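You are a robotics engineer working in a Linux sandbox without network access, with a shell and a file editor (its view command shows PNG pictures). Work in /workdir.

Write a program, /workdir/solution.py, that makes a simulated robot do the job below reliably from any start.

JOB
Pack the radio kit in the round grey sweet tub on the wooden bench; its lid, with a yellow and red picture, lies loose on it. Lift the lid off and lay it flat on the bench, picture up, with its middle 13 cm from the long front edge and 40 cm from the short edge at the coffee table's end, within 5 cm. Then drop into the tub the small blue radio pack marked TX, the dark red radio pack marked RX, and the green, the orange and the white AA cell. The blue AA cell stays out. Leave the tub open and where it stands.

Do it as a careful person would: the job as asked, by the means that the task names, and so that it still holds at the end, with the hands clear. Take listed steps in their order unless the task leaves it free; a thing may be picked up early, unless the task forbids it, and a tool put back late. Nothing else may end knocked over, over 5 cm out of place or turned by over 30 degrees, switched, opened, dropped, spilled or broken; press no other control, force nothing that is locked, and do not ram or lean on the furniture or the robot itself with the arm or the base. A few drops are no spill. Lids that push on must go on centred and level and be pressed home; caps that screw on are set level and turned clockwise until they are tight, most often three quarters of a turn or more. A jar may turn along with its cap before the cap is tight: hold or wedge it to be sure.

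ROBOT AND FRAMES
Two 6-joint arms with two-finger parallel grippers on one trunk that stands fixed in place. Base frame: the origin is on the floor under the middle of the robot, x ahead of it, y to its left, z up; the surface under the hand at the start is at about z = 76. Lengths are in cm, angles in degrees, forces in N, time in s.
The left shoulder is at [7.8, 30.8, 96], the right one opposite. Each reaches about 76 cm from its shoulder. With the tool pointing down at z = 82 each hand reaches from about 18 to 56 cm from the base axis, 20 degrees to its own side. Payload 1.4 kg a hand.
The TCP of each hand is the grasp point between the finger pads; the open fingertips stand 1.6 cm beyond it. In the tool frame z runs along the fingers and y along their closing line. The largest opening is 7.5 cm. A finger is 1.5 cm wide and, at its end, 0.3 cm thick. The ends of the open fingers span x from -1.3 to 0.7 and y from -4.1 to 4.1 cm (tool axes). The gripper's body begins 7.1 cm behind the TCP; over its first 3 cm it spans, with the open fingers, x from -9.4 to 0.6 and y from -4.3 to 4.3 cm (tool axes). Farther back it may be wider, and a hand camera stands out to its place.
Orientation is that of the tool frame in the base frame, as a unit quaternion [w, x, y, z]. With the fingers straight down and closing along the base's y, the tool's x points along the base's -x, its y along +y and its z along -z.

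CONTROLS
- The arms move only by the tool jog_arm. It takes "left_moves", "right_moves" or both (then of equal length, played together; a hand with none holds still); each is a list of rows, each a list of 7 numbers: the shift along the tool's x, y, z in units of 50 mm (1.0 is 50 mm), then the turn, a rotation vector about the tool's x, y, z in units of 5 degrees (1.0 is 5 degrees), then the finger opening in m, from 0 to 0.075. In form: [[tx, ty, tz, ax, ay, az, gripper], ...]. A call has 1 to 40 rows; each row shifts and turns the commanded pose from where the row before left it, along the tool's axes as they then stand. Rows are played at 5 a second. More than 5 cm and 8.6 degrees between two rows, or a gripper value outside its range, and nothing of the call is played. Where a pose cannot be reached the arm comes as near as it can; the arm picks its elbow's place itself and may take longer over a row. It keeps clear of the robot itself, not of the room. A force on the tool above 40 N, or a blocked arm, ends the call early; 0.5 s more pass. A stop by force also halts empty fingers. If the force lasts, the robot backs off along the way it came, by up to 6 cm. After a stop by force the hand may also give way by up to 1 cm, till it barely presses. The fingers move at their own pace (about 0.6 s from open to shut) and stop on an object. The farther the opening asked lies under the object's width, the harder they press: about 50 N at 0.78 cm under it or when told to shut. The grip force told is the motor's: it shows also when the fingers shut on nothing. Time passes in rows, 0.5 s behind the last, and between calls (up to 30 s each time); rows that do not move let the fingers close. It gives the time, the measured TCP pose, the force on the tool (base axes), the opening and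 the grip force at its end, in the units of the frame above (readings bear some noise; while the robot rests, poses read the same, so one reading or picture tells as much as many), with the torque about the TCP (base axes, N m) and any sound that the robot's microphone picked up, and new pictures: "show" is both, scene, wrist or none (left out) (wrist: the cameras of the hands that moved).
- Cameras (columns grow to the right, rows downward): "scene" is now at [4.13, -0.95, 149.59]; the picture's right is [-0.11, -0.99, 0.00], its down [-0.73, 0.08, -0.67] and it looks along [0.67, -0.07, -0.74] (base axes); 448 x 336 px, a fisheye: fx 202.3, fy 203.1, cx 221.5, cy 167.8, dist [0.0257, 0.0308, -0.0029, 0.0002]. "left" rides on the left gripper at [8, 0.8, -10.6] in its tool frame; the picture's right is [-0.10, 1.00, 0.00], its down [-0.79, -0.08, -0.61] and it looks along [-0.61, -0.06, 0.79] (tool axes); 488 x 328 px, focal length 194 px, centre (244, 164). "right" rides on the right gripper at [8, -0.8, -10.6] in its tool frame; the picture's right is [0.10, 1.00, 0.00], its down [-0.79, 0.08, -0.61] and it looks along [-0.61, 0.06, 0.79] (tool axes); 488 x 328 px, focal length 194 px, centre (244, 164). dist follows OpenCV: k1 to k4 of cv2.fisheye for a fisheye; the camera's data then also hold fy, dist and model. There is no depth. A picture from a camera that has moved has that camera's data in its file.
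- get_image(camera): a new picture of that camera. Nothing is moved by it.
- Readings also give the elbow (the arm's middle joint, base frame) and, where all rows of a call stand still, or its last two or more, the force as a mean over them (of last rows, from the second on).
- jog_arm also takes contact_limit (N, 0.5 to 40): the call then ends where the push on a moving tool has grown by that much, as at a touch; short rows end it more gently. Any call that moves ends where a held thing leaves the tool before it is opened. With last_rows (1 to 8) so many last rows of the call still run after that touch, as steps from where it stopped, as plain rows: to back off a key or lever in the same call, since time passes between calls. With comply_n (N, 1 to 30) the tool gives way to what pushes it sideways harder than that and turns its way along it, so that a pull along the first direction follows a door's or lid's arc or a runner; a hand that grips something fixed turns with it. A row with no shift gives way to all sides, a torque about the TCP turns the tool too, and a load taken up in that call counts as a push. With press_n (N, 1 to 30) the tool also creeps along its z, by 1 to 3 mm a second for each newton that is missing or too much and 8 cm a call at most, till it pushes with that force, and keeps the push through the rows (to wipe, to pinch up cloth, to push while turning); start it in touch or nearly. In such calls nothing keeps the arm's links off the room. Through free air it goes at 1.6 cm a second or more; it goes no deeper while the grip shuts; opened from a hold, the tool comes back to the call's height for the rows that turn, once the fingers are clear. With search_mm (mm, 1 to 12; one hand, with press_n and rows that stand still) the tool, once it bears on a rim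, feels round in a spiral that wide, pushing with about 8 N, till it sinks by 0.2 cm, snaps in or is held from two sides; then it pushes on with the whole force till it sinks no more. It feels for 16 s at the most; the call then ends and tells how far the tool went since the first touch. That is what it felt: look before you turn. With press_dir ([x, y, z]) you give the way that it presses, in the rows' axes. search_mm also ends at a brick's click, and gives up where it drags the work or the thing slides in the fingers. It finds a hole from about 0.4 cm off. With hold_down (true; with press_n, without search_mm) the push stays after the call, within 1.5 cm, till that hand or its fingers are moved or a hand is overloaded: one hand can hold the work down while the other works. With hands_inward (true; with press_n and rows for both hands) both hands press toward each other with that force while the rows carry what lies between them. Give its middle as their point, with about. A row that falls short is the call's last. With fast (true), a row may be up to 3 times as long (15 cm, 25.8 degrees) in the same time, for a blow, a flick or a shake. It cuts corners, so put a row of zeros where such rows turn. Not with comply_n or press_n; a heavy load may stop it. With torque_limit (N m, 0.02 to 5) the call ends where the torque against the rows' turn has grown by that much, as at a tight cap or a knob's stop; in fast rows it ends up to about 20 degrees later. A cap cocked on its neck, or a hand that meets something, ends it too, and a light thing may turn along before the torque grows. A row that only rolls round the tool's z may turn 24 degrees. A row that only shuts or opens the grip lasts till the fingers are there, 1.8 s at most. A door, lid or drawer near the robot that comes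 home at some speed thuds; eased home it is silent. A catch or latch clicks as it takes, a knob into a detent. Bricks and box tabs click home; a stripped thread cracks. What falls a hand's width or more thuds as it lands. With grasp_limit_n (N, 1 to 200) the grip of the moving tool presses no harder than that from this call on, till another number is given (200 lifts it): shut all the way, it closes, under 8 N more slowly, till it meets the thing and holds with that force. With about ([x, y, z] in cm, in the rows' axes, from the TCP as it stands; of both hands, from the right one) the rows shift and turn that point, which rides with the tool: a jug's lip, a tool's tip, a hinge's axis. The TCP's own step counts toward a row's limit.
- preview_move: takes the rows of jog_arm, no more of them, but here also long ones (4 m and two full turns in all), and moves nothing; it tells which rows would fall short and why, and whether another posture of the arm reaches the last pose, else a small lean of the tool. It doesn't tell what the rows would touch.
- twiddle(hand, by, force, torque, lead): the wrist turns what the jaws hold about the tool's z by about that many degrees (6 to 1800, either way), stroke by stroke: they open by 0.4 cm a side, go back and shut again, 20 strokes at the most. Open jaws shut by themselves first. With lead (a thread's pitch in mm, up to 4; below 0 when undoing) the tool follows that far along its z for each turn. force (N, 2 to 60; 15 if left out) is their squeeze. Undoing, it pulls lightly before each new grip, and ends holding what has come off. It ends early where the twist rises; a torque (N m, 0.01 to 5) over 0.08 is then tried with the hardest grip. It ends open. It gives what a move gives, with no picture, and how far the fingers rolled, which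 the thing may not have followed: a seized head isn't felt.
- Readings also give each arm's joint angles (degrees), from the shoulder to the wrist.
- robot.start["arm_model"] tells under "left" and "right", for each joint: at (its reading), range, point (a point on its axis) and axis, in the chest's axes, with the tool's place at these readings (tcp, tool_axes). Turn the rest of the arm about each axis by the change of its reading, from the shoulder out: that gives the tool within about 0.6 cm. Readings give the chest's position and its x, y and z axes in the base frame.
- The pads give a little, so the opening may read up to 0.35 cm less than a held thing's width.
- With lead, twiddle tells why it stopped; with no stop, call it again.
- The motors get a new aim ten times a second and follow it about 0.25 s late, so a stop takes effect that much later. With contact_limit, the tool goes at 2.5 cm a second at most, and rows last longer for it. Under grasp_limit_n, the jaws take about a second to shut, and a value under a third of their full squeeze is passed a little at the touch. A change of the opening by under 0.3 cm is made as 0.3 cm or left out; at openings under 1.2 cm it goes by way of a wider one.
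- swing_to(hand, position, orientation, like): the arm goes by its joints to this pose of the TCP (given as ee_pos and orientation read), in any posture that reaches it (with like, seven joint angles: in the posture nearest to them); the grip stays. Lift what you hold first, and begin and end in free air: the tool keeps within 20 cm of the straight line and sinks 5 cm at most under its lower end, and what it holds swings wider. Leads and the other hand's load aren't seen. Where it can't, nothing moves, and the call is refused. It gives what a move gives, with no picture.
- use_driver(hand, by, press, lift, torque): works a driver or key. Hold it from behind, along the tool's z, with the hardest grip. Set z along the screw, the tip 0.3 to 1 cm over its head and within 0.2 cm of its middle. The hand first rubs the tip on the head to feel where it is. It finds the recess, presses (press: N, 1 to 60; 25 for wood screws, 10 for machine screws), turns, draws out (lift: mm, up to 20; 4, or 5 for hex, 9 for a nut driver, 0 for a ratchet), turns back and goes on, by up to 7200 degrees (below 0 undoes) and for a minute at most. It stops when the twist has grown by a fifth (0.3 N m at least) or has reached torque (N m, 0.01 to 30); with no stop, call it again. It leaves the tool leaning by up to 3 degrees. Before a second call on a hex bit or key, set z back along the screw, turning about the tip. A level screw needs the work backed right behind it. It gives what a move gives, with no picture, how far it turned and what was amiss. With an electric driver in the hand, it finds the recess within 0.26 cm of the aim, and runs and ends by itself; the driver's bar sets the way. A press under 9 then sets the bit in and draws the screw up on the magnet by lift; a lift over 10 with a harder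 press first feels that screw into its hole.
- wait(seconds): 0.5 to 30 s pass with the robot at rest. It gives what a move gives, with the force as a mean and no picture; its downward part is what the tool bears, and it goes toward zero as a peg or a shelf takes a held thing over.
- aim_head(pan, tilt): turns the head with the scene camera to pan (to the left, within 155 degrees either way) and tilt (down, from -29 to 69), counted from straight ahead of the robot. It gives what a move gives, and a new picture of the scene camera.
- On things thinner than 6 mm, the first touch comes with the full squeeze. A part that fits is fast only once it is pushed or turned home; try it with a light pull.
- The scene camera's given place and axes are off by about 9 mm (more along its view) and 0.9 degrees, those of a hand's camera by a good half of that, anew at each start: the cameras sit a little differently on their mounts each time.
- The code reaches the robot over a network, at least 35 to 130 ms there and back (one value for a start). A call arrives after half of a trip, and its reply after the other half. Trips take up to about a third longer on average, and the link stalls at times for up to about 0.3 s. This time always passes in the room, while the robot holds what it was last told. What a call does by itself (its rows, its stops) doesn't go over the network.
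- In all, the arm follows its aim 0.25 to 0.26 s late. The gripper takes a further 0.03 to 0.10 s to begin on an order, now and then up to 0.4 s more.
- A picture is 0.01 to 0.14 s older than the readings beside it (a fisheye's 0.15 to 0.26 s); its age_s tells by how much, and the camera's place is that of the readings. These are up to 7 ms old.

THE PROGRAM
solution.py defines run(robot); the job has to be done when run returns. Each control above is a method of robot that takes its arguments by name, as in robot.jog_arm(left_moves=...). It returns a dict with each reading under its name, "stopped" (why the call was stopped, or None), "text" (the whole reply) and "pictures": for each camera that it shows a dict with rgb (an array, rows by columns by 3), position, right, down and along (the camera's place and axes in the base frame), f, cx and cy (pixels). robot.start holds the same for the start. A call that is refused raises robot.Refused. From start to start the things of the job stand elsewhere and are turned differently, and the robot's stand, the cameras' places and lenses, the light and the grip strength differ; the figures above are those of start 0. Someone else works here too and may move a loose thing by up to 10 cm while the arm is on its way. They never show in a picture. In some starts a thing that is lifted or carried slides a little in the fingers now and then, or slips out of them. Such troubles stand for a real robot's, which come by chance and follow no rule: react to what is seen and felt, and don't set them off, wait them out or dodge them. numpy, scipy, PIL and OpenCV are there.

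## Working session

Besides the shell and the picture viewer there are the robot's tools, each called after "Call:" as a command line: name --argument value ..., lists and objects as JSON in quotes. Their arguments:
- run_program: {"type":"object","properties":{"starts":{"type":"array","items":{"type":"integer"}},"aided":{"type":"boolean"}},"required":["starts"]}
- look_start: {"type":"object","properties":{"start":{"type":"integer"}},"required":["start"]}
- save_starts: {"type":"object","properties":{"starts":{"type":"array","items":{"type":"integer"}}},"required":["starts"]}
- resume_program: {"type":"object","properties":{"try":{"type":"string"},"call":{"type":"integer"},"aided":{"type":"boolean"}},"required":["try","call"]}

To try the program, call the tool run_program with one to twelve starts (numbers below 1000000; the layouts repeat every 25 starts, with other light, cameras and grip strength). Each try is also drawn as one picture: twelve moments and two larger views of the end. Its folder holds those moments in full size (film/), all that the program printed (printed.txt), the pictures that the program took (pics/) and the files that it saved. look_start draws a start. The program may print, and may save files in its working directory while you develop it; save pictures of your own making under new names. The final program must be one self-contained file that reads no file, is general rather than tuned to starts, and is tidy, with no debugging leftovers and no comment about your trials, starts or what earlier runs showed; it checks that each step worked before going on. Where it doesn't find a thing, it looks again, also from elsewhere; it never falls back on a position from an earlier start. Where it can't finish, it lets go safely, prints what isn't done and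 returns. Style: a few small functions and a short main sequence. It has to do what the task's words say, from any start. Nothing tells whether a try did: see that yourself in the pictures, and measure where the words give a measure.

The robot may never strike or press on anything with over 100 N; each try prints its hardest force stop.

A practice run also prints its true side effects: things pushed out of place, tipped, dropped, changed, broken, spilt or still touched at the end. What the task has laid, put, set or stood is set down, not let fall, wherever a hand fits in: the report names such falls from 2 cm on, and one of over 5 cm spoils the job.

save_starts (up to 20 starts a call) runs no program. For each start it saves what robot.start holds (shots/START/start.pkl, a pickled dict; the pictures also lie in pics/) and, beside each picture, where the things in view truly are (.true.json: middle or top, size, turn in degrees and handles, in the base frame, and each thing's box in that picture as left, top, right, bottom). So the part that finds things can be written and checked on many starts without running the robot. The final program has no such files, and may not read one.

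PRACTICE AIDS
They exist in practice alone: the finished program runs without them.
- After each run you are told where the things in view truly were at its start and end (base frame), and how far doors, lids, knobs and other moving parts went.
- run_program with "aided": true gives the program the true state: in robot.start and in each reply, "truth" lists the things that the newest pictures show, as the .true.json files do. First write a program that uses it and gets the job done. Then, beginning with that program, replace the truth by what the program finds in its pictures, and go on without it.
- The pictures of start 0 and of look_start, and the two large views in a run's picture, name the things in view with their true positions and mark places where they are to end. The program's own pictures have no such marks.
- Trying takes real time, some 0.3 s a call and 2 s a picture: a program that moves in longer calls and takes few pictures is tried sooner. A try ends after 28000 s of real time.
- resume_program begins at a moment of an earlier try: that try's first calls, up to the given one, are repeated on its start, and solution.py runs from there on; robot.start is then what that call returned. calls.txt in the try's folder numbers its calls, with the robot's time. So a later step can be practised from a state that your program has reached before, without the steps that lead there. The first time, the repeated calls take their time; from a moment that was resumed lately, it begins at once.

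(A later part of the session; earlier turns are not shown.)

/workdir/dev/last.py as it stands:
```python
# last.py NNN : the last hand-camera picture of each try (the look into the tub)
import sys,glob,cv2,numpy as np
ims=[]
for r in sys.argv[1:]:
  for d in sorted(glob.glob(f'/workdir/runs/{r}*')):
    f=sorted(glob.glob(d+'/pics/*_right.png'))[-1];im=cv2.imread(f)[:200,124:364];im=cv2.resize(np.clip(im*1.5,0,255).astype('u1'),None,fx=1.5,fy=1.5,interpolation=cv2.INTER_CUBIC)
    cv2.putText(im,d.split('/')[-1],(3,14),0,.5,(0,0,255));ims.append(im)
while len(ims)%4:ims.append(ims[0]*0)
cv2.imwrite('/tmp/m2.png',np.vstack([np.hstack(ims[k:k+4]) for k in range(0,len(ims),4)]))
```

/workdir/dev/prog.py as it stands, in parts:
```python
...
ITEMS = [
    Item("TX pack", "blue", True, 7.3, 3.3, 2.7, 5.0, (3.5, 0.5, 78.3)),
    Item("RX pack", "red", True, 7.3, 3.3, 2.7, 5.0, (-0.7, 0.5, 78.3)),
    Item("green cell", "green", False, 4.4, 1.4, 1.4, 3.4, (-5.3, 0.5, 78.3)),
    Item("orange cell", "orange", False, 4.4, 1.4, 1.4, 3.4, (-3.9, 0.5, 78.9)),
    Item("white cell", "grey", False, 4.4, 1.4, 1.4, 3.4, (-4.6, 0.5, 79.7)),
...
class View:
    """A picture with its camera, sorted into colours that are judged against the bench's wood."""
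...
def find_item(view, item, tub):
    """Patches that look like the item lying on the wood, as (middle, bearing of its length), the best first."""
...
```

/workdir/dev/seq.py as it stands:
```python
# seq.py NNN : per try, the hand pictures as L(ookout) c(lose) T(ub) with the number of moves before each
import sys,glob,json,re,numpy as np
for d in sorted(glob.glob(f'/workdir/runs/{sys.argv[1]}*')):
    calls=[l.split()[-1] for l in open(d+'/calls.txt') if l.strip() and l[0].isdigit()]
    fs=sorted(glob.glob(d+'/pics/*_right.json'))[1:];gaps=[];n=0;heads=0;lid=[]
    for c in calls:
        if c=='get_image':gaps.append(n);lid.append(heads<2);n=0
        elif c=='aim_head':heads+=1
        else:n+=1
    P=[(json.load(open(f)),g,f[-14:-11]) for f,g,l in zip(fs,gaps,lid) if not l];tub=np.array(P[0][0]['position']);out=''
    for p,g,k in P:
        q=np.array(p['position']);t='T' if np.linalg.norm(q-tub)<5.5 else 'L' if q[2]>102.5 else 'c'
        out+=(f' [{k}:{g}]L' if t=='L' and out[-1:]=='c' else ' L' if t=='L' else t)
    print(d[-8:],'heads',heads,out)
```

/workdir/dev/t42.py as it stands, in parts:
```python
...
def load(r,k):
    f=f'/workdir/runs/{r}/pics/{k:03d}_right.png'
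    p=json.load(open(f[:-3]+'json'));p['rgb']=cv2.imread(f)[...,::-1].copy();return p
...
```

View /tmp/m3.png

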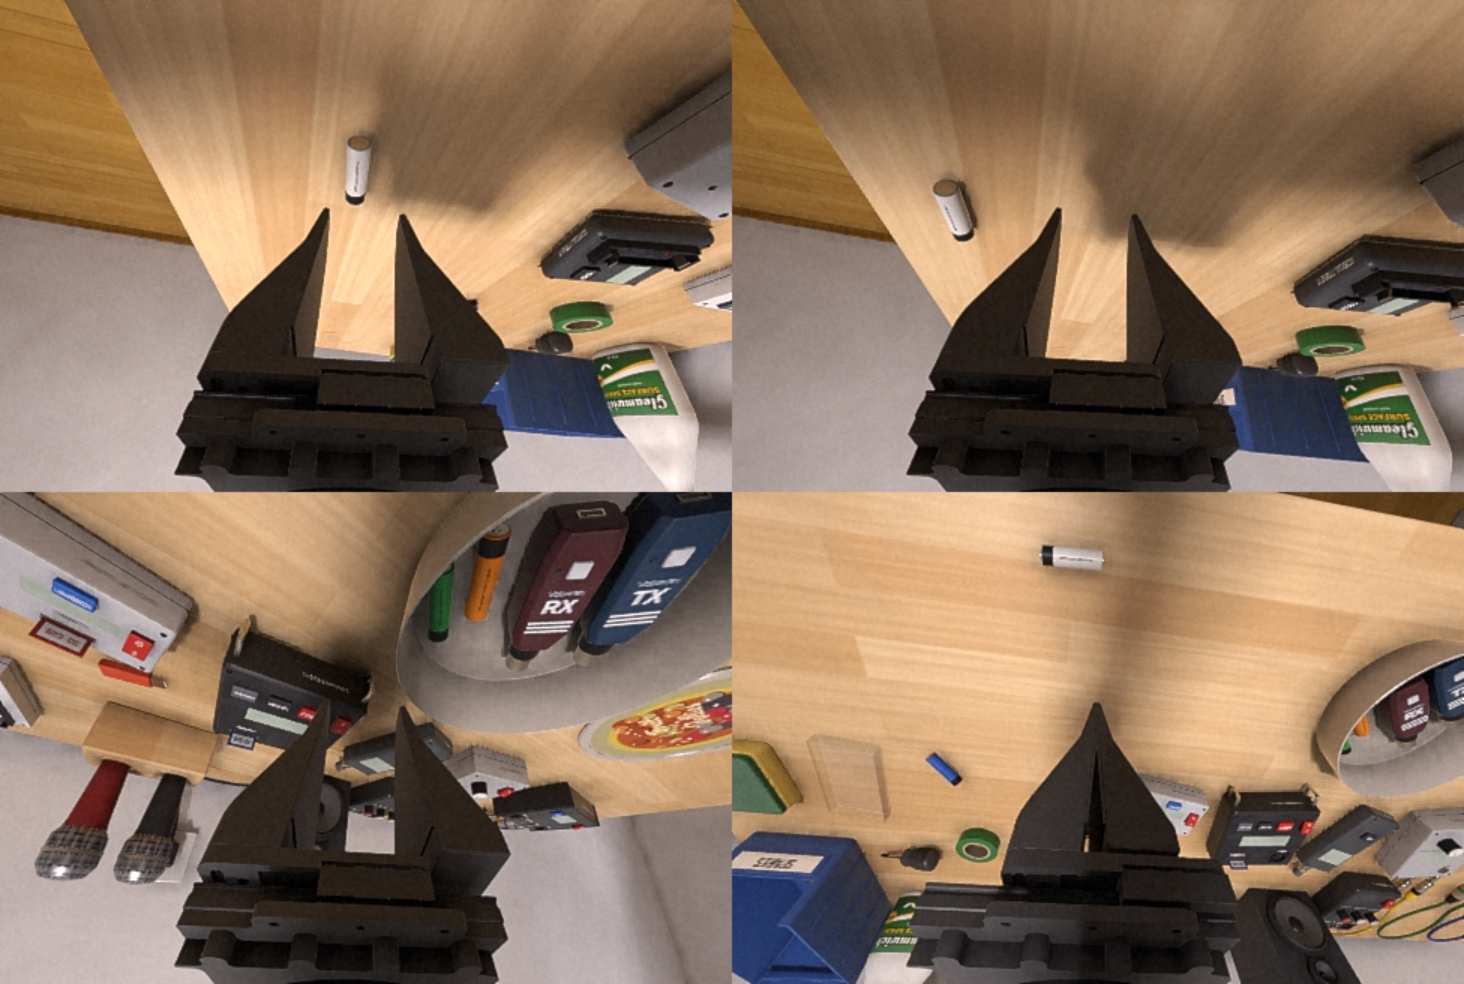

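```bash
cd /workdir && python - <<'E'
import json,cv2,numpy as np,solution as S
def view(r,k):
    d=json.load(open(f'runs/{r}/pics/{k:03d}_right.json'));d['rgb']=cv2.imread(f'runs/{r}/pics/{k:03d}_right.png')[...,::-1];return S.View(d)
for r,ks,it in (('043_start147',(121,128,137,145),2),('044_start159',(128,135,145,153),3),('044_start156',(168,170,178,182),4)):
    for k in ks:
        print(r,k,[(m[:2].round(1).tolist(),round(float(l))) for m,l in S.find_item(view(r,k),S.ITEMS[it],np.array([45,60,81.]))][:2])
E
```

```text
043_start147 121 [([43.1, -14.4], 82)]
043_start147 128 [([40.9, -12.9], 85)]
043_start147 137 [([44.6, -16.1], 85)]
043_start147 145 [([43.0, -13.2], 88)]
044_start159 128 [([42.4, -24.5], 143)]
044_start159 135 [([43.3, -24.2], 142)]
044_start159 145 [([42.9, -23.6], 145)]
044_start159 153 [([43.0, -24.4], 148)]
044_start156 168 [([46.9, -27.8], 94)]
044_start156 170 [([38.5, -31.8], 88)]
044_start156 178 [([38.5, -32.3], 91)]
044_start156 182 [([38.7, -32.6], 91)]
```

Call:
run_program --starts '[161]'

```text
start 161: the program ran to its end; ended at 216 s after 150 calls; force stops 0; side effects: none; picture: runs/045_start161/film.png
truly, at the start (base frame, cm): sweet tub lid middle [45.7, 4.0, 81.3], turned -90.0 degrees; green AA cell middle [36.5, -32.7, 76.7], turned 149.0 degrees; sweet tub middle [48.0, 5.0, 78.5], turned -90.0 degrees; white AA cell middle [51.6, -29.9, 76.7], turned -32.0 degrees; radio receiver middle [48.5, -12.0, 77.3], turned -90.0 degrees; radio transmitter middle [36.5, -12.0, 77.3], turned -90.0 degrees; copy button middle [62.4, -17.1, 79.9], slid to -0.0 (shut 0.0, open 0.2); backup drive power switch middle [64.6, -14.2, 80.0], turned to -12.0 degrees (shut -12.0, open 12.0); card backup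 drive middle [64.5, -17.5, 77.8], turned -101.0 degrees; cable test button middle [63.6, 42.0, 80.5], slid to -0.0 (shut 0.0, open 0.2); red memory card middle [66.3, -17.9, 79.5], turned -101.0 degrees; erase button middle [64.4, -7.3, 80.5], slid to -0.0 (shut 0.0, open 0.2); stop button middle [64.0, -4.7, 80.5], slid to -0.0 (shut 0.0, open 0.2); tone generator power switch middle [63.4, 26.7, 80.4], turned to -12.0 degrees (shut -12.0, open 12.0); record button middle [63.6, -2.1, 80.5], slid to -0.0 (shut 0.0, open 0.2); cable tester power switch middle [64.9, 53.1, 80.6], turned to -12.0 degrees (shut -12.0, open 12.0)
truly, at the end (base frame, cm): sweet tub lid middle [44.5, 28.4, 76.2], turned -89.0 degrees; test bench top [68.5, -5.0, 76.0], turned -90.0 degrees; sweet tub middle [48.0, 5.0, 78.5], turned -90.0 degrees; radio receiver middle [48.6, 4.4, 77.7], turned -56.0 degrees; radio transmitter middle [45.9, 7.9, 77.7], turned -51.0 degrees; blue AA cell middle [63.0, -45.8, 76.7], turned -55.0 degrees; clear adapter pack middle [66.5, -57.5, 76.8], turned -99.0 degrees
truly, parts that move: copy button slides from 0 (shut) to 2 (open) mm: -0 at the start, -0 to -0 on the way, -0 at the end; backup drive power switch turns from -12 (shut) to 12 (open) degrees: -12 at the start, -12 to -12 on the way, -12 at the end; cable test button slides from 0 (shut) to 2 (open) mm: -0 at the start, -0 to -0 on the way, -0 at the end; erase button slides from 0 (shut) to 2 (open) mm: -0 at the start, -0 to -0 on the way, -0 at the end; stop button slides from 0 (shut) to 2 (open) mm: -0 at the start, -0 to -0 on the way, -0 at the end; tone generator power switch turns from -12 (shut) to 12 (open) degrees: -12 at the start, -12 to -12 on the way, -12 at the end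; record button slides from 0 (shut) to 2 (open) mm: -0 at the start, -0 to -0 on the way, -0 at the end; cable tester power switch turns from -12 (shut) to 12 (open) degrees: -12 at the start, -12 to -12 on the way, -12 at the end
The kit is packed and the lid lies at its place.
```

```bash
cd /workdir/dev && python seq.py 045; python led.py 045; python last.py 045; cmp /workdir/solution.py prog_v9.py && echo unchanged
```

```text
start161 heads 3 T LcccTT LcccTT LcccTT LcccTT LcccTT
unchanged
```

View /tmp/m2.png

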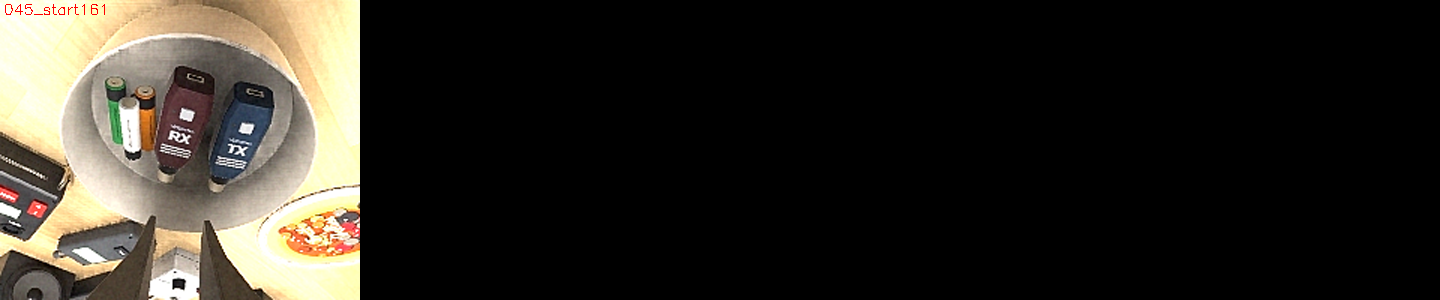

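View /workdir/runs/045_start161/film.png

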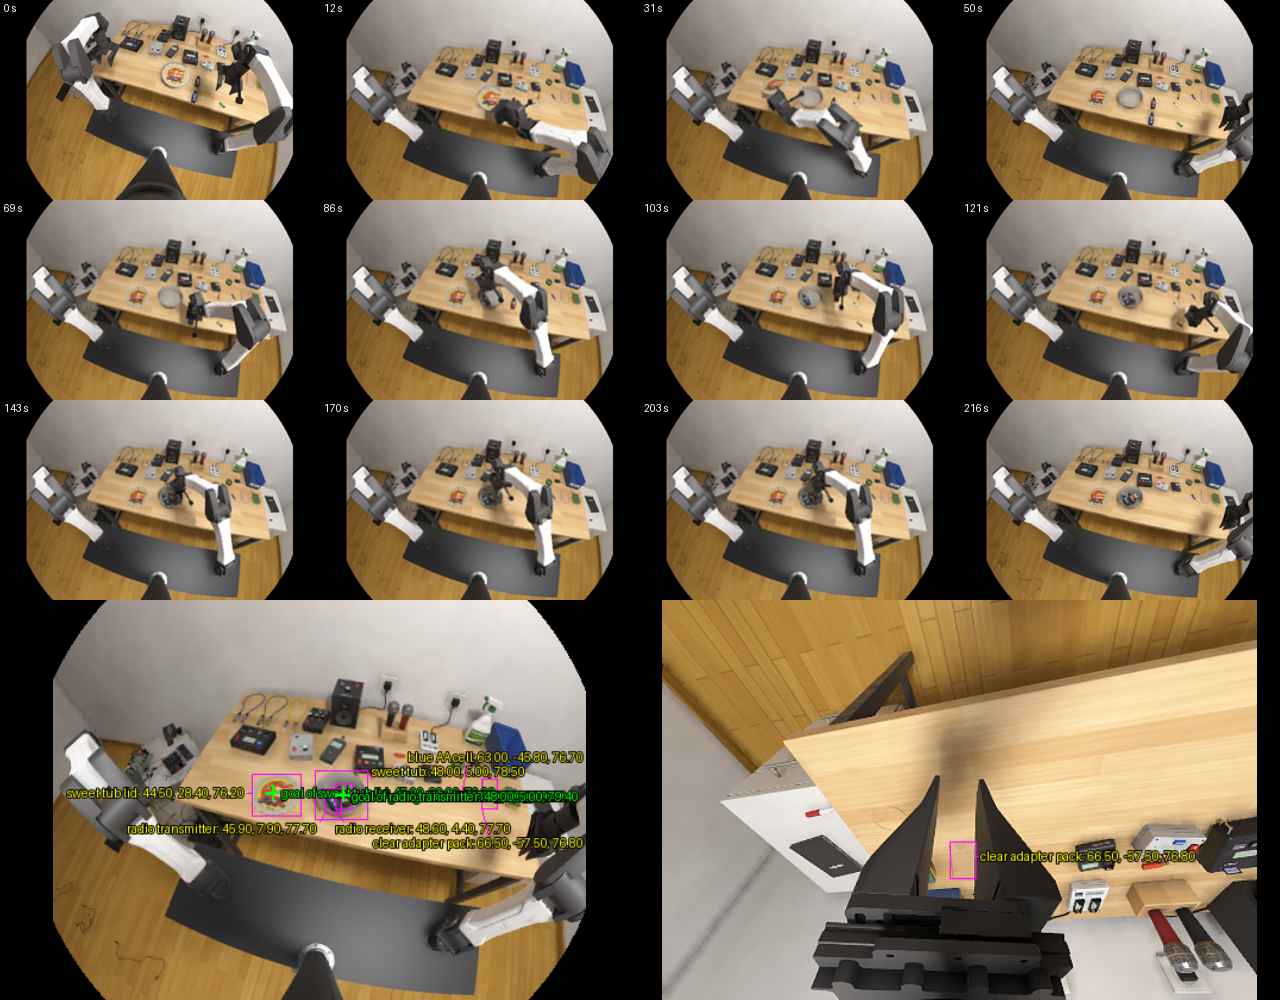

